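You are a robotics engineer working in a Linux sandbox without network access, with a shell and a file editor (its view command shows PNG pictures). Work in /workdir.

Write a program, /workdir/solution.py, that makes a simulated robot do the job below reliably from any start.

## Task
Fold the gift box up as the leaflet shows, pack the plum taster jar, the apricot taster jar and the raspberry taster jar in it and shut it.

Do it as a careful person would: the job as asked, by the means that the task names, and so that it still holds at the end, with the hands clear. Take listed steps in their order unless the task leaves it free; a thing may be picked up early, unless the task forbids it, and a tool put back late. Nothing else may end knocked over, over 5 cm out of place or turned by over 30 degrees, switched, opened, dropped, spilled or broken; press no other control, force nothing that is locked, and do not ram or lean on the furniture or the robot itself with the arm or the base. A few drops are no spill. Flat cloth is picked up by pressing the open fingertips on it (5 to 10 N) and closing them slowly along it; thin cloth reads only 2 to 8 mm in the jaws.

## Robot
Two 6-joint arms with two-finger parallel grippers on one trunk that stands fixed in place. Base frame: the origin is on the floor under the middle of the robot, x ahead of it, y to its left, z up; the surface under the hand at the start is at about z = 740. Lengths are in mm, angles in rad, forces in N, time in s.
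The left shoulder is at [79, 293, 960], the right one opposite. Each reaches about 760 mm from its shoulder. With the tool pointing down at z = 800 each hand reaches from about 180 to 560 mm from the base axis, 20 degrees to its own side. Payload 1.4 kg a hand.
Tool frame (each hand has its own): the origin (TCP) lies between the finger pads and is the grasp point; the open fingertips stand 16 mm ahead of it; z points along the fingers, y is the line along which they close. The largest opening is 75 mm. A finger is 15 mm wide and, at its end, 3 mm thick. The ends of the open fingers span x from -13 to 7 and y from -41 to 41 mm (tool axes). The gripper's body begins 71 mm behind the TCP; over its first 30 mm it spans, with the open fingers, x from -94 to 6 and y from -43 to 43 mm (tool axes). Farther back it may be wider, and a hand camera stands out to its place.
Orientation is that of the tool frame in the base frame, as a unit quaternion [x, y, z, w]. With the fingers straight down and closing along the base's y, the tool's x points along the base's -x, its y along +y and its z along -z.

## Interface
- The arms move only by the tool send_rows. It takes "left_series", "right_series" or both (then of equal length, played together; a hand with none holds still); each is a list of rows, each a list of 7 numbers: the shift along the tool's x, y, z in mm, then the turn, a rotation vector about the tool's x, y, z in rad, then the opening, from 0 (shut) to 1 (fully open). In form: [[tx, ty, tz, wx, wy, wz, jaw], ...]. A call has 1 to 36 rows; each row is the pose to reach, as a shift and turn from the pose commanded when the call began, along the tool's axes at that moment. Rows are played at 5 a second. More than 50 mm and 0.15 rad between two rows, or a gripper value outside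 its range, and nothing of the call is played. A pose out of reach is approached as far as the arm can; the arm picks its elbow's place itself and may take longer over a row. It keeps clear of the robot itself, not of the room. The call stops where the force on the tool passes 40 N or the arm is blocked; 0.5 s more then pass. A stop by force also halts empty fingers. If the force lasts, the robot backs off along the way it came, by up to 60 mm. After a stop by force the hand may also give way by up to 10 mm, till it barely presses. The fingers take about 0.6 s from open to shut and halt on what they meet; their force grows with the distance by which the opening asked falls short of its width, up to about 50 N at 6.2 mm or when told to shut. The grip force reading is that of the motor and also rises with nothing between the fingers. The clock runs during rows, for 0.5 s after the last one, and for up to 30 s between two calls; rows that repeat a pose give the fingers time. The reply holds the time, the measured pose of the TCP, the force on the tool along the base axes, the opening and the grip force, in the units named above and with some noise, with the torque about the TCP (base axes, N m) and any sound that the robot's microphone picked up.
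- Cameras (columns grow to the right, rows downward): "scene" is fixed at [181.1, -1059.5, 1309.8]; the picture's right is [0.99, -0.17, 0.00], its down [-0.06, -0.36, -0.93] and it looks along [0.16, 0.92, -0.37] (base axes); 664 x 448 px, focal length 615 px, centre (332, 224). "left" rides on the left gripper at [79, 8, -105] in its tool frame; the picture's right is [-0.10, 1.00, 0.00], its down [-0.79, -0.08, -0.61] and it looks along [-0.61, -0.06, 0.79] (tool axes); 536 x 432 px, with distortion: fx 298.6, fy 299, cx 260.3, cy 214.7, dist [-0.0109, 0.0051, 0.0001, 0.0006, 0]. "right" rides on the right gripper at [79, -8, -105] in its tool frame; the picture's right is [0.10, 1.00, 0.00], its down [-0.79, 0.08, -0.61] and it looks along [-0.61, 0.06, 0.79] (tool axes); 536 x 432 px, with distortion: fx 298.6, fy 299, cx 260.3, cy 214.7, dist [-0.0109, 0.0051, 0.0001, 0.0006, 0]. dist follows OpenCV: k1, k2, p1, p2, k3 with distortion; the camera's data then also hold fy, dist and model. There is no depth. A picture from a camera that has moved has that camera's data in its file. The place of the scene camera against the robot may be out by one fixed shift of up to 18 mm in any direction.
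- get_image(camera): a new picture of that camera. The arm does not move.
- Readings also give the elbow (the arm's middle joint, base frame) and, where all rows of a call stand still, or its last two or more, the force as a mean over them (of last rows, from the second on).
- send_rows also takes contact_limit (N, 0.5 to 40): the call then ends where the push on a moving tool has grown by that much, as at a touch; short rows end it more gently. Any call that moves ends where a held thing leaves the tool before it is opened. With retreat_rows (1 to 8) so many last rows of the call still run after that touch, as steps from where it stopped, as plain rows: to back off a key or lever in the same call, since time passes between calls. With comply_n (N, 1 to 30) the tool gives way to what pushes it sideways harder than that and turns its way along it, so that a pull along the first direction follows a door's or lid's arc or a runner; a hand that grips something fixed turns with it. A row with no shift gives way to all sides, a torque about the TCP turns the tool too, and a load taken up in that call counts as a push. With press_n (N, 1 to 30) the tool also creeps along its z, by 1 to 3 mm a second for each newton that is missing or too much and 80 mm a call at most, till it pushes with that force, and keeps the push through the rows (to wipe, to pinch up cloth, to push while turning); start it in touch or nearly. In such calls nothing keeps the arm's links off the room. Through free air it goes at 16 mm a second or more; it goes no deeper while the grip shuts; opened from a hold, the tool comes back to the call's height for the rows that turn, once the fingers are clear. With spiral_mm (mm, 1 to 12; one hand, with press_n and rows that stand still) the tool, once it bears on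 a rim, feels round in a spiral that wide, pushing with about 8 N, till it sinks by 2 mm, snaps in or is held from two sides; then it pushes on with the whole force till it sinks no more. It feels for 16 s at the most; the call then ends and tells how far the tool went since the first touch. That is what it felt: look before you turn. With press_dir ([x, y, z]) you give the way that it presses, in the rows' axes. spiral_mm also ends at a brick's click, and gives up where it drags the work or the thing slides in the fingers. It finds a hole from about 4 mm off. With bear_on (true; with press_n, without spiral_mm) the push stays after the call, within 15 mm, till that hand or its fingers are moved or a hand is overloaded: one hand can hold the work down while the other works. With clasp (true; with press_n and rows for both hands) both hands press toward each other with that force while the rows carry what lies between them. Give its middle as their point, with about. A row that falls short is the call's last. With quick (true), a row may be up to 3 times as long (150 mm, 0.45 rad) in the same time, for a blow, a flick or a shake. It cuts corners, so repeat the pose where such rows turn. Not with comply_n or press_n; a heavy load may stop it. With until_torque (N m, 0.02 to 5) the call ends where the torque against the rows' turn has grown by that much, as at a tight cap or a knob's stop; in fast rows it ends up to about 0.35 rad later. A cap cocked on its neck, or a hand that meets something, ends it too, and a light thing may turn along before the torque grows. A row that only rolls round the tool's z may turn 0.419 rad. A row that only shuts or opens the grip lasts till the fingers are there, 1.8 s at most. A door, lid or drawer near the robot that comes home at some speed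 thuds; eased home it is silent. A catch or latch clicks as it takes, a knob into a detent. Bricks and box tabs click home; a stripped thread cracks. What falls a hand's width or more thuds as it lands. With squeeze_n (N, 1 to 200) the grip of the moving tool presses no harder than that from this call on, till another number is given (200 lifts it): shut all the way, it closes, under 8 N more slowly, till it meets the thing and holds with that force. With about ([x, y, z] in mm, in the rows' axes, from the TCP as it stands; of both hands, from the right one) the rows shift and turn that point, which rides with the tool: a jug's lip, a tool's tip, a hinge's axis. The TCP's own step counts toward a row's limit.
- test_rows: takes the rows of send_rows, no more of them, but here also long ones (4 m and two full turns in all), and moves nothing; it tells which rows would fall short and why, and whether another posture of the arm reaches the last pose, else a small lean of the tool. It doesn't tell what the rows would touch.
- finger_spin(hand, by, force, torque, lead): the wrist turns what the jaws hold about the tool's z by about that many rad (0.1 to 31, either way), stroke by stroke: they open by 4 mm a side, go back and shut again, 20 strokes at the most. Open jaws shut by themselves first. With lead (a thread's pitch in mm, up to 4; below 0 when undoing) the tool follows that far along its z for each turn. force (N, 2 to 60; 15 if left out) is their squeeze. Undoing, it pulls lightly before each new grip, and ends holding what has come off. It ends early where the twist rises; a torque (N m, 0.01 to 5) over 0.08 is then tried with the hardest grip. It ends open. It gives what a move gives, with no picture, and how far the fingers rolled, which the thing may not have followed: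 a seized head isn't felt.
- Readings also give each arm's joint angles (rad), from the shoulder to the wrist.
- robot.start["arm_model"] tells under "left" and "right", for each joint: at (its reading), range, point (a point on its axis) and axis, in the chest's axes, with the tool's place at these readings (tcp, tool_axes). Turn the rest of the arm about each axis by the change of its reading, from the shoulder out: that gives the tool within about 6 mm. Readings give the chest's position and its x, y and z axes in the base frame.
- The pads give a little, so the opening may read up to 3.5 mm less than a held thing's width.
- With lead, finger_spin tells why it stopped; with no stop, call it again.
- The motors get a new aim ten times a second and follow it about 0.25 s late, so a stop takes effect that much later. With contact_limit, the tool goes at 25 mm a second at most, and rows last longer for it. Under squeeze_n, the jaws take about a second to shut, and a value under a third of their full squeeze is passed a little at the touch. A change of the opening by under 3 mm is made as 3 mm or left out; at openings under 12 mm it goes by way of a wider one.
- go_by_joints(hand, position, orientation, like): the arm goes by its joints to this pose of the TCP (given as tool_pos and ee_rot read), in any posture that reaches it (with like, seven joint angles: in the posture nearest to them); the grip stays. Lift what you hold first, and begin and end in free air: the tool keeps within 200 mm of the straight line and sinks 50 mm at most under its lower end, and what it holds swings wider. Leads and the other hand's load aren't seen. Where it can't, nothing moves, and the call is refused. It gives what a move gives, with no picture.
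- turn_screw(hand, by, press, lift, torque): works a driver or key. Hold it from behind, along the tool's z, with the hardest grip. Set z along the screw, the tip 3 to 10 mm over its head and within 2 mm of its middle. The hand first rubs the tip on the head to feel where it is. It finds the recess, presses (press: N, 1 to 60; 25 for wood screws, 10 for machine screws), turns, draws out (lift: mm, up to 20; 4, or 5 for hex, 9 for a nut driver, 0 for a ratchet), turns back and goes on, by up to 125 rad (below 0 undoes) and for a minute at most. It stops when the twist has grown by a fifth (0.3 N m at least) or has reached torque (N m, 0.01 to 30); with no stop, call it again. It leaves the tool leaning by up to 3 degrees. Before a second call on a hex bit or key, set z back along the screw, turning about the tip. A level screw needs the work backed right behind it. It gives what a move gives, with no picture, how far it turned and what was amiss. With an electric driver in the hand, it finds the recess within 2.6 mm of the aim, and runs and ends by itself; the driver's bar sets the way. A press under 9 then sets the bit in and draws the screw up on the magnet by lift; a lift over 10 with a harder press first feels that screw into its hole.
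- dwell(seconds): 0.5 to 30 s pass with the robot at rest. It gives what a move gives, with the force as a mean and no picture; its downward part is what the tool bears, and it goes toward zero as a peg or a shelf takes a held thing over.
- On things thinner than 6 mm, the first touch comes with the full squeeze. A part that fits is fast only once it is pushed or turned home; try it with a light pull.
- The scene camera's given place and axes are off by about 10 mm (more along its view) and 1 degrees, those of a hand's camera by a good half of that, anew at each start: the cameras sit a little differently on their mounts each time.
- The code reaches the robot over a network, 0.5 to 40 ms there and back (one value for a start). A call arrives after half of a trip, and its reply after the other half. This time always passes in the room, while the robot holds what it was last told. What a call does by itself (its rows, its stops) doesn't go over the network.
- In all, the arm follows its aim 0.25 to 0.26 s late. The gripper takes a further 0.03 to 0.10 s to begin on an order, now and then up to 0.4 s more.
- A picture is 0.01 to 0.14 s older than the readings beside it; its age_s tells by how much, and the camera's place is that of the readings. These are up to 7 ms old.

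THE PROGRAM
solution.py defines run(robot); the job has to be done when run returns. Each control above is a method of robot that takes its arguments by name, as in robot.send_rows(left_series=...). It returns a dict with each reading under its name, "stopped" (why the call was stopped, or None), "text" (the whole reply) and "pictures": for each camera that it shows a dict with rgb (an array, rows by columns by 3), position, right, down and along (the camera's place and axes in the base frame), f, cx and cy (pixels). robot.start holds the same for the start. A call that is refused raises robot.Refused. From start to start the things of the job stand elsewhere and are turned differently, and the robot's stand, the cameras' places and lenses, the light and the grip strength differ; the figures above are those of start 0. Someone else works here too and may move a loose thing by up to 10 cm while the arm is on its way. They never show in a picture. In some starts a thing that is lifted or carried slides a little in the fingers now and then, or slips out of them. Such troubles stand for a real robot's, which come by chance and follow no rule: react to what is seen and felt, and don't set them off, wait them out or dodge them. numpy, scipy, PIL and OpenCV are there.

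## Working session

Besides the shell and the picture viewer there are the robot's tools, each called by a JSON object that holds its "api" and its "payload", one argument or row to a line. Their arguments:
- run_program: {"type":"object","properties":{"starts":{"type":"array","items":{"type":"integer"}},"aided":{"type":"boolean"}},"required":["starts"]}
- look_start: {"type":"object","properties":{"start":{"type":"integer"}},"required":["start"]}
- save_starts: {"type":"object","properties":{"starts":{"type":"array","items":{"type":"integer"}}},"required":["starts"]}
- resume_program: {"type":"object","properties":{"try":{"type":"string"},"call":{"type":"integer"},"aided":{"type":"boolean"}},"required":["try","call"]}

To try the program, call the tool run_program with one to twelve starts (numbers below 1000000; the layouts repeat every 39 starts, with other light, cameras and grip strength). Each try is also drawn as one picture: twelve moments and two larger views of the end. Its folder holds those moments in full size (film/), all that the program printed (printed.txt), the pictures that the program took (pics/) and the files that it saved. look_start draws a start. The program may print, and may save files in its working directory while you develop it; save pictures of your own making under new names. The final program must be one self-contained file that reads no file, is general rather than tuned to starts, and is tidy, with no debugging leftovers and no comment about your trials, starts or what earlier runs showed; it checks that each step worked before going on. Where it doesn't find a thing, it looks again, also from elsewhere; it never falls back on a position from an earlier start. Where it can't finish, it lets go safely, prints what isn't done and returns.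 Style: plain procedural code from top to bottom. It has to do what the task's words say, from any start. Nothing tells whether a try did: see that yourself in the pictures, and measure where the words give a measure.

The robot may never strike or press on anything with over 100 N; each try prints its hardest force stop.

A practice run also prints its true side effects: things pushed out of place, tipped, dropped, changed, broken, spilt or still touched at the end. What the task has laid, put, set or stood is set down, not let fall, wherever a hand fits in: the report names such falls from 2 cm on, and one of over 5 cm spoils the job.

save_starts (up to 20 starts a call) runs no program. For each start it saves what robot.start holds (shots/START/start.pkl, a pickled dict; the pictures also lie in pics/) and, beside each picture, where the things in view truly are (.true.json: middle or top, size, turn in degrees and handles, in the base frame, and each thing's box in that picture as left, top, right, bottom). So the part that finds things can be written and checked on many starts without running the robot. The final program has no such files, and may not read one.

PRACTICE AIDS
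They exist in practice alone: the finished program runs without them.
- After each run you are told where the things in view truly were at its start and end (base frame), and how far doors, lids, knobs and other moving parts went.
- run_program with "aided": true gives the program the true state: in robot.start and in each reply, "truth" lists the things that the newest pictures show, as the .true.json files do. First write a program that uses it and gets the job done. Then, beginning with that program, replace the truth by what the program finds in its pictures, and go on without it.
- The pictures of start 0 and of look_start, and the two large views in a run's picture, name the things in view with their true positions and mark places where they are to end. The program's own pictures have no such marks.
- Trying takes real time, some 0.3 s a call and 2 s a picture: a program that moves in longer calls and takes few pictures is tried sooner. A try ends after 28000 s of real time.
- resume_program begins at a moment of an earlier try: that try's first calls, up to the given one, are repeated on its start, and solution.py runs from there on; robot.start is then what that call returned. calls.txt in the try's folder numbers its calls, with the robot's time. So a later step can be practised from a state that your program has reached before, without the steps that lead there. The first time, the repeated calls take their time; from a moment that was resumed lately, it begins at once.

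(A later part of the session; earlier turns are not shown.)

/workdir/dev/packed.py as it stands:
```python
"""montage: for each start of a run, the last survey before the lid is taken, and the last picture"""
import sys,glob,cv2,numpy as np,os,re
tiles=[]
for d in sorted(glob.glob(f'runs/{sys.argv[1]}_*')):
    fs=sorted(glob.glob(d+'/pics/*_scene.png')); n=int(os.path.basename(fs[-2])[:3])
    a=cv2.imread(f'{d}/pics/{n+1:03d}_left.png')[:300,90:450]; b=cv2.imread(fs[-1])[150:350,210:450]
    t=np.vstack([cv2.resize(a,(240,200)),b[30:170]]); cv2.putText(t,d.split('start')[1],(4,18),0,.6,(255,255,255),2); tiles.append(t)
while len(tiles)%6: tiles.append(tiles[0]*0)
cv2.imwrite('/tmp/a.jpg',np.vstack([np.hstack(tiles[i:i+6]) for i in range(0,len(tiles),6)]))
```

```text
truly, at the start (base frame, mm): gift box middle [342.0, 42.0, 741.0], turned -11.0 degrees; plum taster jar middle [379.0, 389.0, 758.0], turned 116.0 degrees; gift box inside top [343.0, 46.0, 743.0], turned -11.0 degrees; apricot taster jar middle [299.0, 341.0, 758.0], turned -156.0 degrees; raspberry taster jar middle [309.0, -150.0, 758.0], turned 60.0 degrees; gift box left lid wing middle [268.0, 222.0, 741.0], turned to 0.0 degrees (shut 90.0, open 0.0); gift box left front ear middle [210.0, -14.0, 741.0], turned to -0.0 degrees (shut 90.0, open 0.0); gift box front wall middle [326.0, -38.0, 741.0], turned to 0.0 degrees (shut 90.0, open 0.0); gift box left outer wall middle [218.0, 66.0, 741.0], turned to -0.0 degrees (shut 90.0, open 0.0); gift box tuck flap middle [387.0, 276.0, 741.0], turned to -0.0 degrees (shut 90.0, open 0.0); gift box lid middle [373.0, 201.0, 741.0], turned to -0.0 degrees (shut 90.0, open 0.0); gift box left wall top middle [188.0, 72.0, 741.0], turned to -0.0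 degrees (shut 90.0, open 0.0); gift box left back ear middle [241.0, 143.0, 741.0], turned to 0.0 degrees (shut 90.0, open 0.0); gift box left inner wall middle [158.0, 78.0, 741.0], turned to -0.0 degrees (shut 90.0, open 0.0); gift box back wall middle [357.0, 122.0, 741.0], turned to -0.0 degrees (shut 90.0, open 0.0); gift box right front ear middle [443.0, -59.0, 741.0], turned to -0.0 degrees (shut 90.0, open 0.0)
truly, at the end (base frame, mm): gift box middle [434.0, -11.0, 741.0], turned -89.0 degrees; gift box right wall top middle [436.0, -106.0, 796.0], turned to 94.2 degrees (shut 90.0, open 0.0); gift box left wall top middle [432.0, 84.0, 796.0], turned to 94.3 degrees (shut 90.0, open 0.0); gift box right outer wall middle [436.0, -109.0, 769.0], turned to 89.5 degrees (shut 90.0, open 0.0); gift box right inner wall middle [436.0, -102.0, 769.0], turned to 85.0 degrees (shut 90.0, open 0.0); gift box left outer wall middle [432.0, 88.0, 769.0], turned to 89.5 degrees (shut 90.0, open 0.0); gift box left inner wall middle [432.0, 80.0, 769.0], turned to 84.9 degrees (shut 90.0, open 0.0); gift box left lid wing middle [433.0, 76.0, 774.0], turned to 90.1 degrees (shut 90.0, open 0.0); gift box front wall middle [380.0, -12.0, 769.0], turned to 89.1 degrees (shut 90.0, open 0.0); gift box tuck flap middle [383.0, -12.0, 768.0], turned to 88.3 degrees (shut 90.0, open 0.0); gift box lid middle [435.0, -11.0, 794.0], turned to 91.2 degrees (shut 90.0, open 0.0); gift box back wall middle [488.0, -10.0, 769.0], turned to 91.3 degrees (shut 90.0, open 0.0)
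truly, parts that move: gift box left lid wing turns from 90 (shut) to 0 (open) degrees: 0 at the start, 0 to 172 on the way, 90.1 at the end; gift box left front ear turns from 90 (shut) to 0 (open) degrees: -0 at the start, -39.8 to 167.7 on the way, 89.5 at the end; gift box front wall turns from 90 (shut) to 0 (open) degrees: 0 at the start, 0 to 152.4 on the way, 89.1 at the end; gift box left outer wall turns from 90 (shut) to 0 (open) degrees: -0 at the start, -0.2 to 90.5 on the way, 89.5 at the end; gift box tuck flap turns from 90 (shut) to 0 (open) degrees: -0 at the start, -0 to 127.6 on the way, 88.3 at the end; gift box lid turns from 90 (shut) to 0 (open) degrees: -0 at the start, -6.5 to 91.2 on the way, 91.2 at the end; gift box left wall top turns from 90 (shut) to 0 (open) degrees: -0 at the start, -0 to 99.1 on the way, 94.3 at the end; gift box left back ear turns from 90 (shut) to 0 (open) degrees: 0 at the start, -29.4 to 165.6 on the way, 89.5 at the end

start 116: the program ran to its end; ended at 836 s after 400 calls; force stops 0; side effects: none; picture: runs/091_start116/film.png
truly, at the start (base frame, mm): gift box middle [487.0, -99.0, 741.0], turned 58.0 degrees; plum taster jar middle [382.0, 175.0, 758.0], turned -84.0 degrees; gift box inside top [484.0, -96.0, 743.0], turned 58.0 degrees; apricot taster jar middle [366.0, 306.0, 758.0], turned -77.0 degrees; raspberry taster jar middle [463.0, -377.0, 758.0], turned -103.0 degrees; gift box left back ear middle [356.0, -157.0, 741.0], turned to 0.0 degrees (shut 90.0, open 0.0); gift box left outer wall middle [421.0, -206.0, 741.0], turned to -0.0 degrees (shut 90.0, open 0.0); gift box left wall top middle [404.0, -232.0, 741.0], turned to 0.0 degrees (shut 90.0,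 open 0.0); gift box left inner wall middle [388.0, -258.0, 741.0], turned to 0.0 degrees (shut 90.0, open 0.0); gift box left lid wing middle [293.0, -104.0, 741.0], turned to 0.0 degrees (shut 90.0, open 0.0); gift box right lid wing middle [406.0, 78.0, 741.0], turned to 0.0 degrees (shut 90.0, open 0.0); gift box back wall middle [418.0, -55.0, 741.0], turned to -0.0 degrees (shut 90.0, open 0.0); gift box left front ear middle [493.0, -241.0, 741.0], turned to -0.0 degrees (shut 90.0, open 0.0); gift box tuck flap middle [285.0, 27.0, 741.0], turned to -0.0 degrees (shut 90.0, open 0.0); gift box lid middle [350.0, -13.0, 741.0], turned to -0.0 degrees (shut 90.0, open 0.0); gift box right back ear middle [481.0, 44.0, 741.0], turned to 0.0 degrees (shut 90.0, open 0.0)
truly, at the end (base frame, mm): gift box right wall top middle [427.0, -107.0, 796.0], turned to 93.8 degrees (shut 90.0, open 0.0); gift box right outer wall middle [427.0, -111.0, 769.0], turned to 89.5 degrees (shut 90.0, open 0.0); gift box left wall top middle [423.0, 83.0, 796.0], turned to 94.2 degrees (shut 90.0, open 0.0); gift box right inner wall middle [427.0, -103.0, 769.0], turned to 85.5 degrees (shut 90.0, open 0.0); gift box right lid wing middle [427.0, -99.0, 774.0], turned to 89.8 degrees (shut 90.0, open 0.0); gift box left outer wall middle [423.0, 86.0, 769.0], turned to 89.5 degrees (shut 90.0, open 0.0); gift box left inner wall middle [423.0, 79.0, 769.0], turned to 85.0 degrees (shut 90.0, open 0.0); gift box left lid wing middle [424.0, 75.0, 774.0], turned to 90.2 degrees (shut 90.0, open 0.0); gift box front wall middle [371.0, -13.0, 769.0], turned to 89.2 degrees (shut 90.0, open 0.0); gift box tuck flap middle [374.0, -13.0, 768.0], turned to 88.3 degrees (shut 90.0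, open 0.0); gift box lid middle [425.0, -12.0, 794.0], turned to 91.3 degrees (shut 90.0, open 0.0); gift box back wall middle [478.0, -11.0, 769.0], turned to 91.2 degrees (shut 90.0, open 0.0)
truly, parts that move: gift box left back ear turns from 90 (shut) to 0 (open) degrees: 0 at the start, -27.9 to 166.1 on the way, 89.5 at the end; gift box left outer wall turns from 90 (shut) to 0 (open) degrees: -0 at the start, -0.2 to 90.4 on the way, 89.5 at the end; gift box left wall top turns from 90 (shut) to 0 (open) degrees: 0 at the start, 0 to 99.1 on the way, 94.2 at the end; gift box left inner wall turns from 90 (shut) to 0 (open) degrees: 0 at the start, 0 to 108.9 on the way, 85 at the end; gift box left lid wing turns from 90 (shut) to 0 (open) degrees: 0 at the start, 0 to 172 on the way, 90.2 at the end; gift box right lid wing turns from 90 (shut) to 0 (open) degrees: 0 at the start, -0.3 to 172 on the way, 89.8 at the end; gift box back wall turns from 90 (shut) to 0 (open) degrees: -0 at the start, -0.1 to 149.4 on the way, 91.2 at the end; gift box left front ear turns from 90 (shut) to 0 (open) degrees: -0 at the start, -37.3 to 167.6 on the way, 89.5 at the end

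start 117: the program ran to its end; ended at 875 s after 425 calls; force stops 1, the hardest at 40 N; side effects: none; picture: runs/091_start117/film.png
truly, at the start (base frame, mm): gift box middle [316.0, -23.0, 741.0], turned -96.0 degrees; plum taster jar middle [382.0, 301.0, 758.0], turned 151.0 degrees; gift box inside top [320.0, -24.0, 743.0], turned -96.0 degrees; apricot taster jar middle [291.0, 261.0, 758.0], turned 42.0 degrees; raspberry taster jar middle [445.0, -259.0, 758.0], turned -2.0 degrees; gift box front wall middle [235.0, -15.0, 741.0], turned to 0.0 degrees (shut 90.0, open 0.0); gift box left inner wall middle [336.0, 163.0, 741.0], turned to 0.0 degrees (shut 90.0, open 0.0); gift box right front ear middle [224.0, -133.0, 741.0], turned to -0.0 degrees (shut 90.0, open 0.0); gift box left wall top middle [333.0, 133.0, 741.0], turned to 0.0 degrees (shut 90.0, open 0.0); gift box right outer wall middle [303.0, -149.0, 741.0], turned to -0.0 degrees (shut 90.0, open 0.0); gift box right wall top middle [299.0, -179.0, 741.0], turned to 0.0 degrees (shut 90.0, open 0.0); gift box left outer wall middle [330.0, 102.0, 741.0], turned to -0.0 degrees (shut 90.0, open 0.0); gift box back wall middle [397.0, -32.0, 741.0], turned to -0.0 degrees (shut 90.0, open 0.0); gift box right back ear middle [383.0, -150.0, 741.0], turned to 0.0 degrees (shut 90.0, open 0.0); gift box left front ear middle [249.0, 103.0, 741.0], turned to -0.0 degrees (shut 90.0, open 0.0); gift box right inner wall middle [296.0, -209.0, 741.0], turned to 0.0 degrees (shut 90.0, open 0.0)
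truly, at the end (base frame, mm): gift box middle [405.0, -14.0, 741.0], turned -94.0 degrees; gift box right wall top middle [397.0, -109.0, 796.0], turned to 93.2 degrees (shut 90.0, open 0.0); gift box right outer wall middle [397.0, -112.0, 769.0], turned to 89.5 degrees (shut 90.0, open 0.0); gift box right inner wall middle [398.0, -105.0, 769.0], turned to 86.1 degrees (shut 90.0, open 0.0); gift box right lid wing middle [398.0, -101.0, 774.0], turned to 89.6 degrees (shut 90.0, open 0.0); gift box left wall top middle [412.0, 81.0, 796.0], turned to 94.3 degrees (shut 90.0, open 0.0); gift box left outer wall middle [412.0, 84.0, 769.0], turned to 89.5 degrees (shut 90.0, open 0.0); gift box left inner wall middle [411.0, 77.0, 769.0], turned to 84.9 degrees (shut 90.0, open 0.0); gift box left lid wing middle [411.0, 73.0, 774.0], turned to 89.6 degrees (shut 90.0, open 0.0); gift box front wall middle [350.0, -10.0, 769.0], turned to 89.1 degrees (shut 90.0, open 0.0); gift box lid middle [405.0, -14.0, 794.0], turned to 91.1 degrees (shut 90.0, open 0.0); gift box tuck flap middle [353.0, -10.0, 768.0], turned to 88.4 degrees (shut 90.0, open 0.0); gift box back wall middle [458.0, -18.0, 769.0], turned to 91.4 degrees (shut 90.0, open 0.0)
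truly, parts that move: gift box front wall turns from 90 (shut) to 0 (open) degrees: 0 at the start, 0 to 161.3 on the way, 89.1 at the end; gift box left inner wall turns from 90 (shut) to 0 (open) degrees: 0 at the start, 0 to 107.7 on the way, 84.9 at the end; gift box right front ear turns from 90 (shut) to 0 (open) degrees: -0 at the start, -72.8 to 171.4 on the way, 89.5 at the end; gift box left wall top turns from 90 (shut) to 0 (open) degrees: 0 at the start, 0 to 98.9 on the way, 94.3 at the end; gift box right outer wall turns from 90 (shut) to 0 (open) degrees: -0 at the start, -0.2 to 90.5 on the way, 89.5 at the end; gift box right wall top turns from 90 (shut) to 0 (open) degrees: 0 at the start, -0.1 to 95 on the way, 93.2 at the end; gift box left outer wall turns from 90 (shut) to 0 (open) degrees: -0 at the start, -0.2 to 90.4 on the way, 89.5 at the end; gift box back wall turns from 90 (shut) to 0 (open) degrees: -0 at the start, -0.1 to 149.9 on the way, 91.4 at the end

start 118: the program ran to its end; ended at 821 s after 394 calls; force stops 1, the hardest at 40 N; side effects: none; picture: runs/091_start118/film.png
truly, at the start (base frame, mm): gift box middle [333.0, -15.0, 741.0], turned 19.0 degrees; plum taster jar middle [287.0, 446.0, 758.0], turned 143.0 degrees; gift box inside top [332.0, -11.0, 743.0], turned 19.0 degrees; apricot taster jar middle [366.0, 535.0, 758.0], turned 147.0 degrees; raspberry taster jar middle [297.0, -209.0, 758.0], turned 153.0 degrees; gift box left outer wall middle [214.0, -57.0, 741.0], turned to -0.0 degrees (shut 90.0, open 0.0); gift box back wall middle [306.0, 62.0, 741.0], turned to -0.0 degrees (shut 90.0, open 0.0); gift box left back ear middle [195.0, 21.0, 741.0], turned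 to 0.0 degrees (shut 90.0, open 0.0); gift box left wall top middle [185.0, -67.0, 741.0], turned to -0.0 degrees (shut 90.0, open 0.0); gift box tuck flap middle [254.0, 209.0, 741.0], turned to -0.0 degrees (shut 90.0, open 0.0); gift box right lid wing middle [380.0, 173.0, 741.0], turned to 0.0 degrees (shut 90.0, open 0.0); gift box front wall middle [360.0, -92.0, 741.0], turned to -0.0 degrees (shut 90.0, open 0.0); gift box left front ear middle [248.0, -130.0, 741.0], turned to -0.0 degrees (shut 90.0, open 0.0); gift box left inner wall middle [157.0, -77.0, 741.0], turned to -0.0 degrees (shut 90.0, open 0.0); gift box left lid wing middle [178.0, 103.0, 741.0], turned to 0.0 degrees (shut 90.0, open 0.0); gift box lid middle [280.0, 137.0, 741.0], turned to -0.0 degrees (shut 90.0, open 0.0)
truly, at the end (base frame, mm): gift box right wall top middle [428.0, -101.0, 796.0], turned to 94.1 degrees (shut 90.0, open 0.0); gift box left wall top middle [427.0, 89.0, 796.0], turned to 94.3 degrees (shut 90.0, open 0.0); gift box right outer wall middle [428.0, -105.0, 769.0], turned to 89.5 degrees (shut 90.0, open 0.0); gift box right inner wall middle [428.0, -98.0, 769.0], turned to 85.2 degrees (shut 90.0, open 0.0); gift box right lid wing middle [429.0, -93.0, 774.0], turned to 89.8 degrees (shut 90.0, open 0.0); gift box left outer wall middle [427.0, 92.0, 769.0], turned to 89.5 degrees (shut 90.0, open 0.0); gift box left inner wall middle [427.0, 85.0, 769.0], turned to 84.9 degrees (shut 90.0, open 0.0); gift box left lid wing middle [427.0, 81.0, 774.0], turned to 89.8 degrees (shut 90.0, open 0.0); gift box front wall middle [373.0, -7.0, 769.0], turned to 89.1 degrees (shut 90.0, open 0.0); gift box tuck flap middle [376.0, -7.0, 768.0], turned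 to 88.4 degrees (shut 90.0, open 0.0); gift box lid middle [428.0, -6.0, 794.0], turned to 91.2 degrees (shut 90.0, open 0.0); gift box back wall middle [481.0, -6.0, 769.0], turned to 91.3 degrees (shut 90.0, open 0.0)
truly, parts that move: gift box left outer wall turns from 90 (shut) to 0 (open) degrees: -0 at the start, -0.2 to 90.4 on the way, 89.5 at the end; gift box back wall turns from 90 (shut) to 0 (open) degrees: -0 at the start, -0.2 to 150.3 on the way, 91.3 at the end; gift box left back ear turns from 90 (shut) to 0 (open) degrees: 0 at the start, -30.6 to 163.1 on the way, 89.5 at the end; gift box left wall top turns from 90 (shut) to 0 (open) degrees: -0 at the start, -0.1 to 98.9 on the way, 94.3 at the end; gift box tuck flap turns from 90 (shut) to 0 (open) degrees: -0 at the start, -0 to 132.1 on the way, 88.4 at the end; gift box right lid wing turns from 90 (shut) to 0 (open) degrees: 0 at the start, 0 to 171.9 on the way, 89.8 at the end; gift box front wall turns from 90 (shut) to 0 (open) degrees: -0 at the start, -0 to 161.8 on the way, 89.1 at the end; gift box left front ear turns from 90 (shut) to 0 (open) degrees: -0 at the start, -73.6 to 172 on the way, 89.5 at the end

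start 119: the program ran to its end; ended at 858 s after 410 calls; force stops 0; side effects: none; picture: runs/091_start119/film.png
truly, at the start (base frame, mm): gift box middle [417.0, -24.0, 741.0], turned -61.0 degrees; plum taster jar middle [490.0, 249.0, 758.0], turned -83.0 degrees; gift box inside top [420.0, -22.0, 743.0], turned -61.0 degrees; apricot taster jar middle [570.0, 197.0, 758.0], turned -153.0 degrees; raspberry taster jar middle [475.0, -300.0, 758.0], turned -170.0 degrees; gift box front wall middle [346.0, -64.0, 741.0], turned to 0.0 degrees (shut 90.0, open 0.0); gift box right front ear middle [405.0, -167.0, 741.0], turned to -0.0 degrees (shut 90.0, open 0.0); gift box left front ear middle [289.0, 39.0, 741.0], turned to -0.0 degrees (shut 90.0, open 0.0); gift box right outer wall middle [479.0, -134.0, 741.0], turned to -0.0 degrees (shut 90.0, open 0.0); gift box right wall top middle [494.0, -161.0, 741.0], turned to 0.0 degrees (shut 90.0, open 0.0); gift box left outer wall middle [355.0, 85.0, 741.0], turned to -0.0 degrees (shut 90.0, open 0.0); gift box right inner wall middle [509.0, -187.0, 741.0], turned to 0.0 degrees (shut 90.0, open 0.0); gift box back wall middle [488.0, 16.0, 741.0], turned to -0.0 degrees (shut 90.0, open 0.0); gift box left wall top middle [340.0, 112.0, 741.0], turned to 0.0 degrees (shut 90.0, open 0.0); gift box right back ear middle [545.0, -88.0, 741.0], turned to 0.0 degrees (shut 90.0, open 0.0); gift box left inner wall middle [325.0, 139.0, 741.0], turned to 0.0 degrees (shut 90.0, open 0.0)
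truly, at the end (base frame, mm): gift box middle [430.0, -5.0, 741.0], turned -90.0 degrees; gift box right wall top middle [430.0, -100.0, 796.0], turned to 93.6 degrees (shut 90.0, open 0.0); gift box left wall top middle [430.0, 90.0, 796.0], turned to 94.2 degrees (shut 90.0, open 0.0); gift box right outer wall middle [430.0, -104.0, 769.0], turned to 89.5 degrees (shut 90.0, open 0.0); gift box right inner wall middle [430.0, -97.0, 769.0], turned to 85.7 degrees (shut 90.0, open 0.0); gift box right lid wing middle [431.0, -92.0, 774.0], turned to 90.2 degrees (shut 90.0, open 0.0); gift box left outer wall middle [430.0, 93.0, 769.0], turned to 89.5 degrees (shut 90.0, open 0.0); gift box left inner wall middle [430.0, 86.0, 769.0], turned to 85.0 degrees (shut 90.0, open 0.0); gift box left lid wing middle [430.0, 82.0, 774.0], turned to 90.3 degrees (shut 90.0, open 0.0); gift box front wall middle [376.0, -5.0, 769.0], turned to 89.1 degrees (shut 90.0, open 0.0); gift box tuck flap middle [379.0, -5.0, 768.0], turned to 88.3 degrees (shut 90.0, open 0.0); gift box lid middle [430.0, -5.0, 794.0], turned to 91.2 degrees (shut 90.0, open 0.0); gift box back wall middle [483.0, -5.0, 769.0], turned to 91.3 degrees (shut 90.0, open 0.0)
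truly, parts that move: gift box front wall turns from 90 (shut) to 0 (open) degrees: 0 at the start, 0 to 151.6 on the way, 89.1 at the end; gift box right front ear turns from 90 (shut) to 0 (open) degrees: -0 at the start, -37.2 to 169.4 on the way, 89.5 at the end; gift box left front ear turns from 90 (shut) to 0 (open) degrees: -0 at the start, -37.2 to 167.7 on the way, 89.5 at the end; gift box right outer wall turns from 90 (shut) to 0 (open) degrees: -0 at the start, -0.2 to 90.7 on the way, 89.5 at the end; gift box right wall top turns from 90 (shut) to 0 (open) degrees: 0 at the start, -0.3 to 94.9 on the way, 93.6 at the end; gift box left outer wall turns from 90 (shut) to 0 (open) degrees: -0 at the start, -0.4 to 90.5 on the way, 89.5 at the end; gift box right inner wall turns from 90 (shut) to 0 (open) degrees: 0 at the start, 0 to 110.6 on the way, 85.7 at the end; gift box back wall turns from 90 (shut) to 0 (open) degrees: -0 at the start, -0.1 to 149.7 on the way, 91.3 at the end

start 120: the program ran to its end; ended at 860 s after 405 calls; force stops 0; side effects: none; picture: runs/091_start120/film.png
truly, at the start (base frame, mm): gift box middle [295.0, 102.0, 741.0], turned -107.0 degrees; plum taster jar middle [407.0, 353.0, 758.0], turned 118.0 degrees; gift box inside top [299.0, 101.0, 743.0], turned -107.0 degrees; apricot taster jar middle [526.0, 339.0, 758.0], turned 1.0 degrees; raspberry taster jar middle [252.0, -133.0, 758.0], turned 63.0 degrees; gift box right outer wall middle [259.0, -19.0, 741.0], turned to -0.0 degrees (shut 90.0, open 0.0); gift box right wall top middle [250.0, -49.0, 741.0], turned to 0.0 degrees (shut 90.0, open 0.0); gift box right inner wall middle [242.0, -78.0, 741.0], turned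 to 0.0 degrees (shut 90.0, open 0.0); gift box right back ear middle [338.0, -35.0, 741.0], turned to 0.0 degrees (shut 90.0, open 0.0); gift box right front ear middle [185.0, 11.0, 741.0], turned to -0.0 degrees (shut 90.0, open 0.0); gift box left inner wall middle [349.0, 281.0, 741.0], turned to 0.0 degrees (shut 90.0, open 0.0); gift box left wall top middle [340.0, 252.0, 741.0], turned to 0.0 degrees (shut 90.0, open 0.0); gift box left front ear middle [253.0, 238.0, 741.0], turned to -0.0 degrees (shut 90.0, open 0.0); gift box left outer wall middle [332.0, 222.0, 741.0], turned to -0.0 degrees (shut 90.0, open 0.0); gift box back wall middle [374.0, 78.0, 741.0], turned to -0.0 degrees (shut 90.0, open 0.0); gift box front wall middle [218.0, 125.0, 741.0], turned to 0.0 degrees (shut 90.0, open 0.0)
truly, at the end (base frame, mm): gift box right wall top middle [412.0, -109.0, 796.0], turned to 93.9 degrees (shut 90.0, open 0.0); gift box right outer wall middle [412.0, -112.0, 769.0], turned to 89.5 degrees (shut 90.0, open 0.0); gift box right inner wall middle [412.0, -105.0, 769.0], turned to 85.3 degrees (shut 90.0, open 0.0); gift box right lid wing middle [413.0, -101.0, 774.0], turned to 89.7 degrees (shut 90.0, open 0.0); gift box left wall top middle [415.0, 82.0, 796.0], turned to 93.7 degrees (shut 90.0, open 0.0); gift box left outer wall middle [415.0, 85.0, 769.0], turned to 89.5 degrees (shut 90.0, open 0.0); gift box left lid wing middle [415.0, 74.0, 774.0], turned to 90.0 degrees (shut 90.0, open 0.0); gift box front wall middle [359.0, -13.0, 769.0], turned to 89.1 degrees (shut 90.0, open 0.0); gift box tuck flap middle [362.0, -13.0, 768.0], turned to 88.4 degrees (shut 90.0, open 0.0); gift box lid middle [414.0, -13.0, 794.0], turned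 to 91.2 degrees (shut 90.0, open 0.0); gift box back wall middle [467.0, -14.0, 769.0], turned to 91.4 degrees (shut 90.0, open 0.0)
truly, parts that move: gift box right outer wall turns from 90 (shut) to 0 (open) degrees: -0 at the start, -0.2 to 90.7 on the way, 89.5 at the end; gift box right wall top turns from 90 (shut) to 0 (open) degrees: 0 at the start, 0 to 95.2 on the way, 93.9 at the end; gift box right inner wall turns from 90 (shut) to 0 (open) degrees: 0 at the start, 0 to 110.7 on the way, 85.3 at the end; gift box right back ear turns from 90 (shut) to 0 (open) degrees: 0 at the start, -28.8 to 163.2 on the way, 89.5 at the end; gift box right front ear turns from 90 (shut) to 0 (open) degrees: -0 at the start, -40.6 to 170.2 on the way, 89.5 at the end; gift box left inner wall turns from 90 (shut) to 0 (open) degrees: 0 at the start, -0.2 to 110.6 on the way, 85.5 at the end; gift box left wall top turns from 90 (shut) to 0 (open) degrees: 0 at the start, 0 to 99 on the way, 93.7 at the end; gift box left front ear turns from 90 (shut) to 0 (open) degrees: -0 at the start, -40.6 to 171.4 on the way, 89.5 at the end

start 121: the program ran to its end; ended at 944 s after 463 calls; force stops 0; side effects: none; picture: runs/091_start121/film.png
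truly, at the start (base frame, mm): gift box middle [390.0, -98.0, 741.0], turned -77.0 degrees; plum taster jar middle [454.0, 348.0, 758.0], turned 112.0 degrees; gift box inside top [394.0, -97.0, 743.0], turned -77.0 degrees; apricot taster jar middle [548.0, 247.0, 758.0], turned 110.0 degrees; raspberry taster jar middle [674.0, -299.0, 758.0], turned 85.0 degrees; gift box front wall middle [311.0, -117.0, 741.0], turned to 0.0 degrees (shut 90.0, open 0.0); gift box left inner wall middle [347.0, 84.0, 741.0], turned to 0.0 degrees (shut 90.0, open 0.0); gift box left wall top middle [354.0, 54.0, 741.0], turned to 0.0 degrees (shut 90.0, open 0.0); gift box left outer wall middle [361.0, 24.0, 741.0], turned to -0.0 degrees (shut 90.0, open 0.0); gift box left front ear middle [284.0, -1.0, 741.0], turned to -0.0 degrees (shut 90.0, open 0.0); gift box right front ear middle [339.0, -232.0, 741.0], turned to -0.0 degrees (shut 90.0, open 0.0); gift box right outer wall middle [419.0, -221.0, 741.0], turned to -0.0 degrees (shut 90.0, open 0.0); gift box left back ear middle [441.0, 35.0, 741.0], turned to 0.0 degrees (shut 90.0, open 0.0); gift box back wall middle [469.0, -80.0, 741.0], turned to -0.0 degrees (shut 90.0, open 0.0); gift box right wall top middle [426.0, -251.0, 741.0], turned to 0.0 degrees (shut 90.0, open 0.0); gift box right inner wall middle [433.0, -280.0, 741.0], turned to 0.0 degrees (shut 90.0, open 0.0)
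truly, at the end (base frame, mm): gift box right wall top middle [412.0, -112.0, 796.0], turned to 94.2 degrees (shut 90.0, open 0.0); gift box right outer wall middle [412.0, -116.0, 769.0], turned to 89.5 degrees (shut 90.0, open 0.0); gift box right inner wall middle [412.0, -109.0, 769.0], turned to 85.1 degrees (shut 90.0, open 0.0); gift box right lid wing middle [412.0, -104.0, 774.0], turned to 89.9 degrees (shut 90.0, open 0.0); gift box left wall top middle [411.0, 78.0, 796.0], turned to 94.4 degrees (shut 90.0, open 0.0); gift box left outer wall middle [411.0, 81.0, 769.0], turned to 89.5 degrees (shut 90.0, open 0.0); gift box left inner wall middle [411.0, 74.0, 769.0], turned to 84.9 degrees (shut 90.0, open 0.0); gift box left lid wing middle [411.0, 70.0, 774.0], turned to 90.0 degrees (shut 90.0, open 0.0); gift box front wall middle [357.0, -18.0, 769.0], turned to 89.1 degrees (shut 90.0, open 0.0); gift box tuck flap middle [360.0, -18.0, 768.0], turned to 88.3 degrees (shut 90.0, open 0.0); gift box lid middle [411.0, -17.0, 794.0], turned to 91.2 degrees (shut 90.0, open 0.0); gift box back wall middle [464.0, -17.0, 769.0], turned to 91.3 degrees (shut 90.0, open 0.0)
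truly, parts that move: gift box front wall turns from 90 (shut) to 0 (open) degrees: 0 at the start, 0 to 155.6 on the way, 89.1 at the end; gift box left inner wall turns from 90 (shut) to 0 (open) degrees: 0 at the start, -0.1 to 111.5 on the way, 84.9 at the end; gift box left wall top turns from 90 (shut) to 0 (open) degrees: 0 at the start, 0 to 98.3 on the way, 94.4 at the end; gift box left outer wall turns from 90 (shut) to 0 (open) degrees: -0 at the start, -0.2 to 90.4 on the way, 89.5 at the end; gift box left front ear turns from 90 (shut) to 0 (open) degrees: -0 at the start, -52.7 to 166.6 on the way, 89.5 at the end; gift box right front ear turns from 90 (shut) to 0 (open) degrees: -0 at the start, -52.7 to 172 on the way, 89.5 at the end; gift box right outer wall turns from 90 (shut) to 0 (open) degrees: -0 at the start, -0.1 to 90.6 on the way, 89.5 at the end; gift box left back ear turns from 90 (shut) to 0 (open) degrees: 0 at the start, -30 to 166.4 on the way, 89.5 at the end

start 122: the program ran to its end; ended at 848 s after 410 calls; force stops 0; side effects: none; picture: runs/091_start122/film.png
truly, at the start (base frame, mm): gift box middle [291.0, 11.0, 741.0], turned -26.0 degrees; plum taster jar middle [253.0, 357.0, 758.0], turned -90.0 degrees; gift box inside top [293.0, 14.0, 743.0], turned -26.0 degrees; apricot taster jar middle [428.0, 345.0, 758.0], turned -45.0 degrees; raspberry taster jar middle [393.0, -235.0, 758.0], turned 84.0 degrees; gift box front wall middle [255.0, -62.0, 741.0], turned to 0.0 degrees (shut 90.0, open 0.0); gift box right front ear middle [362.0, -113.0, 741.0], turned to -0.0 degrees (shut 90.0, open 0.0); gift box left front ear middle [150.0, -9.0, 741.0], turned to -0.0 degrees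 (shut 90.0, open 0.0); gift box right outer wall middle [404.0, -45.0, 741.0], turned to -0.0 degrees (shut 90.0, open 0.0); gift box left outer wall middle [178.0, 67.0, 741.0], turned to -0.0 degrees (shut 90.0, open 0.0); gift box back wall middle [328.0, 84.0, 741.0], turned to -0.0 degrees (shut 90.0, open 0.0); gift box right wall top middle [432.0, -59.0, 741.0], turned to 0.0 degrees (shut 90.0, open 0.0); gift box left lid wing middle [267.0, 204.0, 741.0], turned to 0.0 degrees (shut 90.0, open 0.0); gift box left wall top middle [151.0, 80.0, 741.0], turned to -0.0 degrees (shut 90.0, open 0.0); gift box right back ear middle [433.0, 30.0, 741.0], turned to 0.0 degrees (shut 90.0, open 0.0); gift box right inner wall middle [459.0, -72.0, 741.0], turned to 0.0 degrees (shut 90.0, open 0.0)
truly, at the end (base frame, mm): gift box middle [436.0, -18.0, 741.0], turned -89.0 degrees; gift box right wall top middle [438.0, -113.0, 796.0], turned to 94.4 degrees (shut 90.0, open 0.0); gift box right outer wall middle [438.0, -117.0, 769.0], turned to 89.5 degrees (shut 90.0, open 0.0); gift box right inner wall middle [438.0, -109.0, 769.0], turned to 84.9 degrees (shut 90.0, open 0.0); gift box right lid wing middle [438.0, -105.0, 774.0], turned to 89.8 degrees (shut 90.0, open 0.0); gift box left wall top middle [434.0, 77.0, 796.0], turned to 94.5 degrees (shut 90.0, open 0.0); gift box left outer wall middle [434.0, 80.0, 769.0], turned to 89.5 degrees (shut 90.0, open 0.0); gift box left inner wall middle [434.0, 73.0, 769.0], turned to 84.8 degrees (shut 90.0, open 0.0); gift box left lid wing middle [435.0, 69.0, 774.0], turned to 90.0 degrees (shut 90.0, open 0.0); gift box front wall middle [382.0, -19.0, 769.0], turned to 89.1 degrees (shut 90.0, open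 0.0); gift box tuck flap middle [385.0, -19.0, 768.0], turned to 88.4 degrees (shut 90.0, open 0.0); gift box lid middle [437.0, -18.0, 794.0], turned to 91.2 degrees (shut 90.0, open 0.0); gift box back wall middle [490.0, -17.0, 769.0], turned to 91.3 degrees (shut 90.0, open 0.0)
truly, parts that move: gift box front wall turns from 90 (shut) to 0 (open) degrees: 0 at the start, -0.1 to 161 on the way, 89.1 at the end; gift box right front ear turns from 90 (shut) to 0 (open) degrees: -0 at the start, -70 to 171.8 on the way, 89.5 at the end; gift box left front ear turns from 90 (shut) to 0 (open) degrees: -0 at the start, -70 to 170.8 on the way, 89.5 at the end; gift box right outer wall turns from 90 (shut) to 0 (open) degrees: -0 at the start, -0.2 to 91 on the way, 89.5 at the end; gift box left outer wall turns from 90 (shut) to 0 (open) degrees: -0 at the start, -0.2 to 90.4 on the way, 89.5 at the end; gift box back wall turns from 90 (shut) to 0 (open) degrees: -0 at the start, -0 to 150.3 on the way, 91.3 at the end; gift box right wall top turns from 90 (shut) to 0 (open) degrees: 0 at the start, 0 to 94.9 on the way, 94.4 at the end; gift box left lid wing turns from 90 (shut) to 0 (open) degrees: 0 at the start, 0 to 171.9 on the way, 90 at the end

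start 123: the program ran to its end; ended at 878 s after 410 calls; force stops 0; side effects: none; picture: runs/091_start123/film.png
truly, at the start (base frame, mm): gift box middle [481.0, -29.0, 741.0], turned -117.0 degrees; plum taster jar middle [627.0, 166.0, 758.0], turned -158.0 degrees; gift box inside top [484.0, -30.0, 743.0], turned -117.0 degrees; apricot taster jar middle [533.0, 279.0, 758.0], turned -100.0 degrees; raspberry taster jar middle [410.0, -346.0, 758.0], turned 3.0 degrees; gift box right front ear middle [355.0, -97.0, 741.0], turned to -0.0 degrees (shut 90.0, open 0.0); gift box right wall top middle [408.0, -168.0, 741.0], turned to 0.0 degrees (shut 90.0, open 0.0); gift box right inner wall middle [394.0, -195.0, 741.0], turned to 0.0 degrees (shut 90.0, open 0.0); gift box right outer wall middle [423.0, -140.0, 741.0], turned to -0.0 degrees (shut 90.0, open 0.0); gift box front wall middle [409.0, 9.0, 741.0], turned to 0.0 degrees (shut 90.0, open 0.0); gift box right back ear middle [497.0, -171.0, 741.0], turned to 0.0 degrees (shut 90.0, open 0.0); gift box left front ear middle [464.0, 114.0, 741.0], turned to -0.0 degrees (shut 90.0, open 0.0); gift box back wall middle [553.0, -66.0, 741.0], turned to -0.0 degrees (shut 90.0, open 0.0); gift box right lid wing middle [575.0, -198.0, 741.0], turned to 0.0 degrees (shut 90.0, open 0.0); gift box left outer wall middle [539.0, 83.0, 741.0], turned to -0.0 degrees (shut 90.0, open 0.0); gift box left wall top middle [553.0, 111.0, 741.0], turned to 0.0 degrees (shut 90.0, open 0.0)
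truly, at the end (base frame, mm): gift box left wall top middle [425.0, 93.0, 796.0], turned to 93.6 degrees (shut 90.0, open 0.0); gift box right wall top middle [436.0, -97.0, 796.0], turned to 94.4 degrees (shut 90.0, open 0.0); gift box left outer wall middle [425.0, 96.0, 769.0], turned to 89.5 degrees (shut 90.0, open 0.0); gift box left inner wall middle [425.0, 89.0, 769.0], turned to 85.6 degrees (shut 90.0, open 0.0); gift box right outer wall middle [436.0, -100.0, 769.0], turned to 89.5 degrees (shut 90.0, open 0.0); gift box left lid wing middle [426.0, 85.0, 774.0], turned to 90.0 degrees (shut 90.0, open 0.0); gift box right inner wall middle [436.0, -93.0, 769.0], turned to 84.9 degrees (shut 90.0, open 0.0); gift box right lid wing middle [436.0, -89.0, 774.0], turned to 90.0 degrees (shut 90.0, open 0.0); gift box front wall middle [376.0, -5.0, 769.0], turned to 89.1 degrees (shut 90.0, open 0.0); gift box tuck flap middle [379.0, -5.0, 768.0], turned to 88.3 degrees (shut 90.0, open 0.0); gift box lid middle [431.0, -2.0, 794.0], turned to 91.2 degrees (shut 90.0, open 0.0); gift box back wall middle [484.0, 1.0, 769.0], turned to 91.3 degrees (shut 90.0, open 0.0)
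truly, parts that move: gift box right front ear turns from 90 (shut) to 0 (open) degrees: -0 at the start, -44.3 to 169.5 on the way, 89.5 at the end; gift box right wall top turns from 90 (shut) to 0 (open) degrees: 0 at the start, 0 to 95 on the way, 94.4 at the end; gift box right inner wall turns from 90 (shut) to 0 (open) degrees: 0 at the start, 0 to 110.1 on the way, 84.9 at the end; gift box right outer wall turns from 90 (shut) to 0 (open) degrees: -0 at the start, -0.5 to 90.6 on the way, 89.5 at the end; gift box front wall turns from 90 (shut) to 0 (open) degrees: 0 at the start, 0 to 153.5 on the way, 89.1 at the end; gift box right back ear turns from 90 (shut) to 0 (open) degrees: 0 at the start, -26.4 to 164.6 on the way, 89.5 at the end; gift box left front ear turns from 90 (shut) to 0 (open) degrees: -0 at the start, -44.3 to 166.4 on the way, 89.5 at the end; gift box back wall turns from 90 (shut) to 0 (open) degrees: -0 at the start, -0.1 to 148.7 on the way, 91.3 at the end
```

```bash
cd /workdir; python3 sm.py 091 | grep -v "^     end" | sed 's/|find_ever#0 //; s/|clear_the#[0-9]*//' | cut -c1-330; python3 dev/packed.py 091
```

```text
== 091_start112  Pl Pr Pl |place_bla#54 d d |raise_lon#74 pr pl lll pr fbwl ffwr |centre_bo#160 cbl |fold_ears#169 pl pr lfse rfse dwir |fold_side#226 rrs rrs rlwt lrs lrs llwt |pack_jars#300 cbl pl Pl pl Pl pr Pr pr Pr |fold_wing#383 fwhr fwhl |shut_box#403 slr
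     #355 STOP row 8 (right hand): the held thing left the tool; the commanded pose
     The box is folded, packed and shut.
== 091_start113  Pr Pl Pl |place_bla#54 d d d |raise_lon#82 pl pr llr fbwr ffwl |centre_bo#158 cbr |fold_ears#167 pl pr lfse rfse dwir |fold_side#220 rrs rrs rlwt lrs lrs llwt |pack_jars#294 cbl pl Pl pl Pl pr Pr |fold_wing#357 fwhr fwhl |shut_box#377 slr
     The box is folded, packed and shut.
== 091_start114  Pr Pl Pl |place_bla#54 d d |raise_lon#72 pl pl pr llr fbwr ffwl |centre_bo#158 cbr |fold_ears#167 pl pr lfse rfse dwir dwir |fold_side#237 rrs rrs rlwt lrs lrs llwt |pack_jars#322 cbl pl Pl pl Pl pr Pr r Pr |fold_wing#397 fwhr fwhl |shut_box#417 slr
     The box is folded, packed and shut.
== 091_start115  Pl Pr Pl |place_bla#58 d d |raise_lon#79 pr pr pl lll fbwl ffwr |centre_bo#165 cbl cbl |fold_ears#183 pl pr lfse rfse dwir |fold_side#236 rrs rrs rlwt lrs lrs HALT lrs llwt |pack_jars#321 pl Pl pl Pl pr Pr |fold_wing#375 fwhr fwhl |shut_box#395 slr
     #288 STOP row 5 (right hand): the force on the tool passed its limit at 40 N (t
     The box is folded, packed and shut.
== 091_start116  Pl Pl Pr |place_bla#54 d d |raise_lon#76 pr pl lll fbwl ffwr |centre_bo#152 cbl |fold_ears#161 pl pr lfse rfse dwir |fold_side#214 rrs rrs rlwt lrs lrs llwt |pack_jars#288 cbl pl Pl pl Pl pr Pr |fold_wing#351 fwhr fwhl |shut_box#371 slr
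     The box is folded, packed and shut.
== 091_start117  Pl Pl Pr |place_bla#58 d d d |raise_lon#89 pl pl pr llr fbwr ffwl |centre_bo#175 cbr |fold_ears#184 pl pr lfse rfse dwir |fold_side#237 rrs rrs rlwt lrs lrs llwt |pack_jars#311 cbl pl Pl pl Pl pr Pr |fold_wing#374 fwhr fwhl |shut_box#394 slr
     #61 STOP row 4 (left hand): the force on the tool passed its limit at 40 N (th
     The box is folded, packed and shut.
== 091_start118  Pr Pl |place_bla#41 d d |raise_lon#61 pr HALT pl lll fbwl ffwr |centre_bo#143 cbl cbl |fold_ears#161 pl pr lfse rfse dwir |fold_side#214 rrs rrs rlwt lrs lrs llwt |pack_jars#294 pl Pl pl Pl pr Pr |fold_wing#348 fwhr fwhl |shut_box#368 slr
     #88 STOP row 17 (right hand): the force on the tool passed its limit at 40 N (
     The box is folded, packed and shut.
== 091_start119  Pr Pl Pl |place_bla#54 d d |raise_lon#74 pr pl lll fbwl ffwr |centre_bo#150 cbl cbl |fold_ears#168 pl pr lfse rfse dwir |fold_side#221 rrs rrs rlwt lrs lrs llwt |pack_jars#298 pl Pl r Pl pl Pl pr Pr |fold_wing#364 fwhr fwhl |shut_box#384 slr
     The box is folded, packed and shut.
== 091_start120  Pr Pl Pl |place_bla#54 d d |raise_lon#73 pl pr llr fbwr ffwl |centre_bo#149 cbr |fold_ears#158 pl pr lfse rfse dwir dwir |fold_side#222 rrs rrs rlwt lrs lrs llwt |pack_jars#296 cbl pl Pl pl Pl pr Pr |fold_wing#359 fwhr fwhl |shut_box#379 slr
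     The box is folded, packed and shut.
== 091_start121  Pl Pl Pr |place_bla#54 d d d |raise_lon#85 pr pl lll fbwl ffwr |centre_bo#161 cbl |fold_ears#170 pl pr lfse rfse dwir |fold_side#226 rrs rrs rlwt lrs lrs HALT lrs lrs llwt |pack_jars#338 cbl pl Pl pl Pl pr Pr r Pr |fold_wing#413 fwhr fwhl |shut_box#433 slr
     #274 STOP row 20 (right hand): the arm was blocked (forearm on something outsid
     #304 STOP row 3 (right hand): the arm was blocked (forearm on something outside
     The box is folded, packed and shut.
== 091_start122  Pl Pr Pl |place_bla#54 d d |raise_lon#74 pr pr pl lll fbwl ffwr |centre_bo#160 cbl cbl |fold_ears#178 pl pr lfse rfse dwir |fold_side#231 rrs rrs rlwt lrs lrs llwt |pack_jars#308 pl Pl pl Pl pr Pr |fold_wing#364 fwhr fwhl |shut_box#384 slr
     The box is folded, packed and shut.
== 091_start123  Pr Pl Pl |place_bla#54 d d d |raise_lon#80 pl pr llr fbwr ffwl |centre_bo#156 cbr cbr |fold_ears#174 pl pr lfse rfse dwir dwir |fold_side#238 rrs rrs rlwt lrs lrs llwt |pack_jars#312 pl Pl pl Pl pr Pr |fold_wing#366 fwhr fwhl |shut_box#386 slr
     The box is folded, packed and shut.
```

View /tmp/a.jpg

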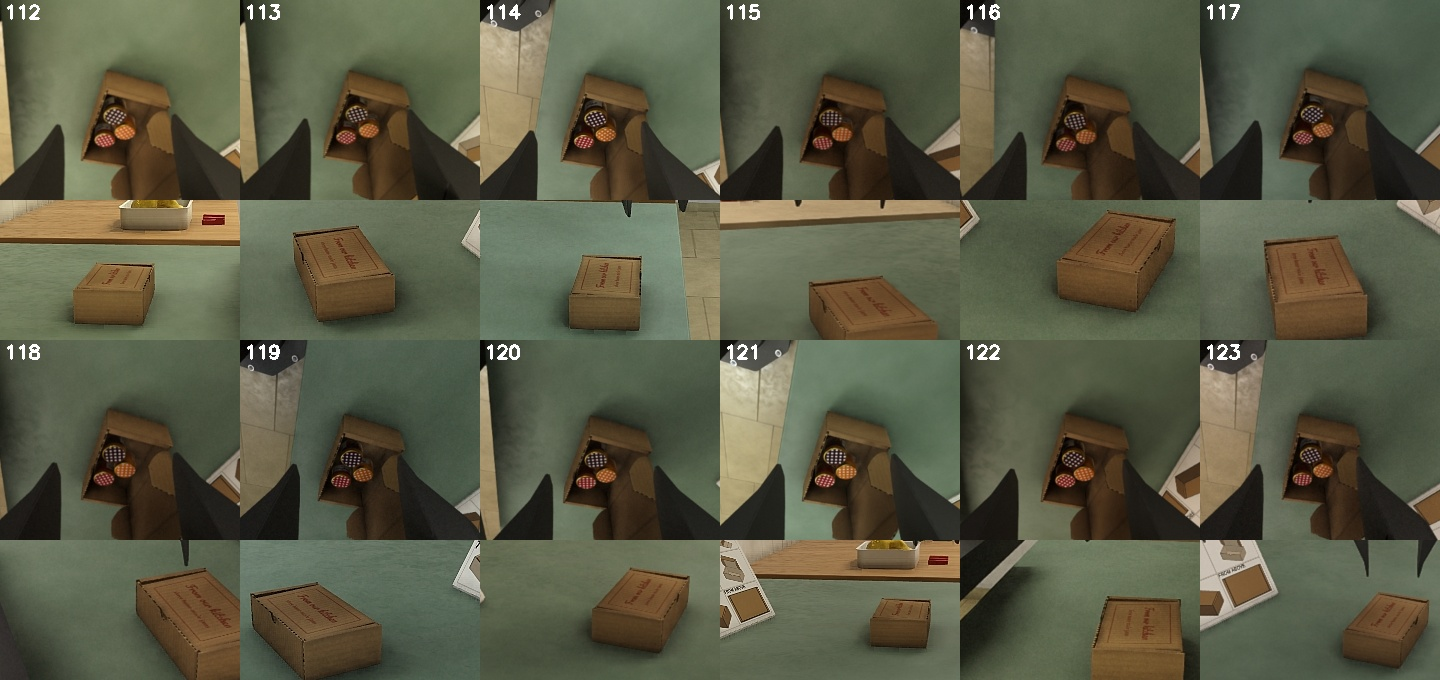

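```bash
cd /workdir; awk '/^#26[0-9]|^#27[0-9]|^#28[0-9]|^#29[0-9]|^#30[0-9]|^#31[0-9]|^#32[0-9]/' runs/091_start121/printed.txt | cut -c1-230; sed -n 272,277p runs/091_start121/calls.txt | cut -c1-400; grep -l "blocked" runs/0[789]*_*/printed.txt; awk '/^#28[0-9]/' runs/091_start115/printed.txt | cut -c1-230
```

```text
#262 seen 823 de[-1.8 3.2 -0.3] lfe-7 lbe+4 lt+4 li-5 | box=[446 -46 -87]
#263 > l raise_side
#264 hold r tip[43 -1 1] err[-2 7 1] op0 lid=-6 rbe=89
#265 under l tip[-197 -3 1] err[-1 -3 -1] op39
#266 97 l tip[-98 0 97] err[2 0 3] op39 lfe=89 lo=77 lt=7 li=31
#272 seen 757 de[-1.7 2.8 -0.2] lfe-8 lbe+3 lt+6 li-8 | tuck=18 lfe=86 lo=35 lt=1 li=21
#273 > l roll_side
#274 ! r tip[37 11 9] err[0 0 0] op0 box=[451 -47 -85] lid=-1 STOP row 20 (right hand): the arm was blocked (forearm on something outsid
#274 HALT STOP row 20 (right hand): the arm was blocked (forearm on something outsid
#282 seen 686 de[-3.3 1 -0.8] lfe-8 lbe+4 lo-11 lt+21 GROSS |
#285 > l raise_side
#286 hold r tip[44 -1 0] err[-1 7 0] op0 lid=-6
#287 under l tip[-196 -2 2] err[0 -2 0] op42
#288 97 l tip[-97 0 97] err[3 0 4] op42 lfe=89 lo=80 lt=5 li=27
#294 seen 766 de[-3 2 -0.6] lfe-8 lbe+4 lt+8 li-9 GROSS | tuck=20 lfe=86 lo=38 lt=1 li=21
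#295 > l roll_side
#296 hold r tip[44 -1 1] err[-1 7 1] op0
#298 ridge l tip[-87 -4 44] err[-4 -2 -9] op35 lfe=90 lbe=90 lo=90 lt=98 li=28
#299 c l tip[-79 -4 19] err[3 -2 -3] op27 li=59
#300 pinch 10.8 l tip[-91 -2 33] err[4 0 -3] op22 lt=93 li=69
#301 slid l tip[-96 -7 20] err[-1 -11 -13] op23 lt=89 li=74
#304 ! l tip[-93 -3 27] err[0 0 0] op14 box=[453 -48 -84] lt=71 li=104 STOP row 3 (right hand): the arm was blocked (forearm on something outside
#304 open l tip[-93 -3 27] err[0 0 0] op14 STOP row 3 (right hand): the arm was blocked (forearm on something outside
#306 pinch 36.2 l tip[-96 -3 30] err[-1 -1 -6] op9 box=[451 -48 -84] tilt=2 lt=68 li=112
#307 open l tip[-96 -4 30] err[-1 -2 -6] op15 box=[451 -47 -84] lt=70 li=106
#309 pinch 10.2 l tip[-96 -3 31] err[-1 -1 -5] op9 box=[451 -48 -84] li=110
#310 slid l tip[-102 -9 20] err[-7 -13 -13] op9 tilt=0 lt=74 li=106
#312 open l tip[-95 -5 24] err[0 -3 0] op15 lt=76 li=103
#314 pinch 8.8 l tip[-95 -4 34] err[0 -2 -2] op9
#315 slid l tip[-100 -7 16] err[-5 -11 -17] op9 lt=83 li=97 SOUND click, click
#317 open l tip[-97 -5 19] err[-2 -3 -1] op15
#318 back l tip[-82 -5 56] err[0 -3 -2] op33 box=[453 -50 -83] back=89
#319 set l tip[-79 -8 41] err[1 -6 -10] op44 box=[453 -51 -83] lt=95 li=86
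#325 seen 764 de[-2.3 3 -0.7] lfe-9 lt-4 li+3 | box=[453 -50 -83] lid=-1 tuck=18
#328 > l level_wall_top
#329 hold r tip[44 1 1] err[-1 9 1] op0 back=87 lid=-9
272 568.3 s get_image
273 571.3 s send_rows
274 576.4 s send_rows
275 577.1 s send_rows
276 579.0 s send_rows
277 581.4 s send_rows
runs/073_start19/printed.txt
runs/080_start19/printed.txt
runs/087_start47/printed.txt
runs/087_start58/printed.txt
runs/091_start121/printed.txt
#282 seen 857 de[2.1 1 0 ] lfe-15 lbe+4 lt+5 li-8 | lo=36 lt=1 li=20
#283 > l roll_side
#284 hold r tip[48 -12 1] err[3 -4 1] op0
#286 ridge l tip[-87 -7 46] err[-4 -5 -7] op33 lfe=90 lbe=90 lo=90 lt=99 li=27
#287 c l tip[-82 -4 25] err[0 -2 3] op21 lt=97 li=63
#288 ! l tip[-97 -4 39] err[0 0 0] op9 front=88 lt=73 li=107 STOP row 5 (right hand): the force on the tool passed its limit at 40 N (t
#288 HALT STOP row 5 (right hand): the force on the tool passed its limit at 40 N (t
```

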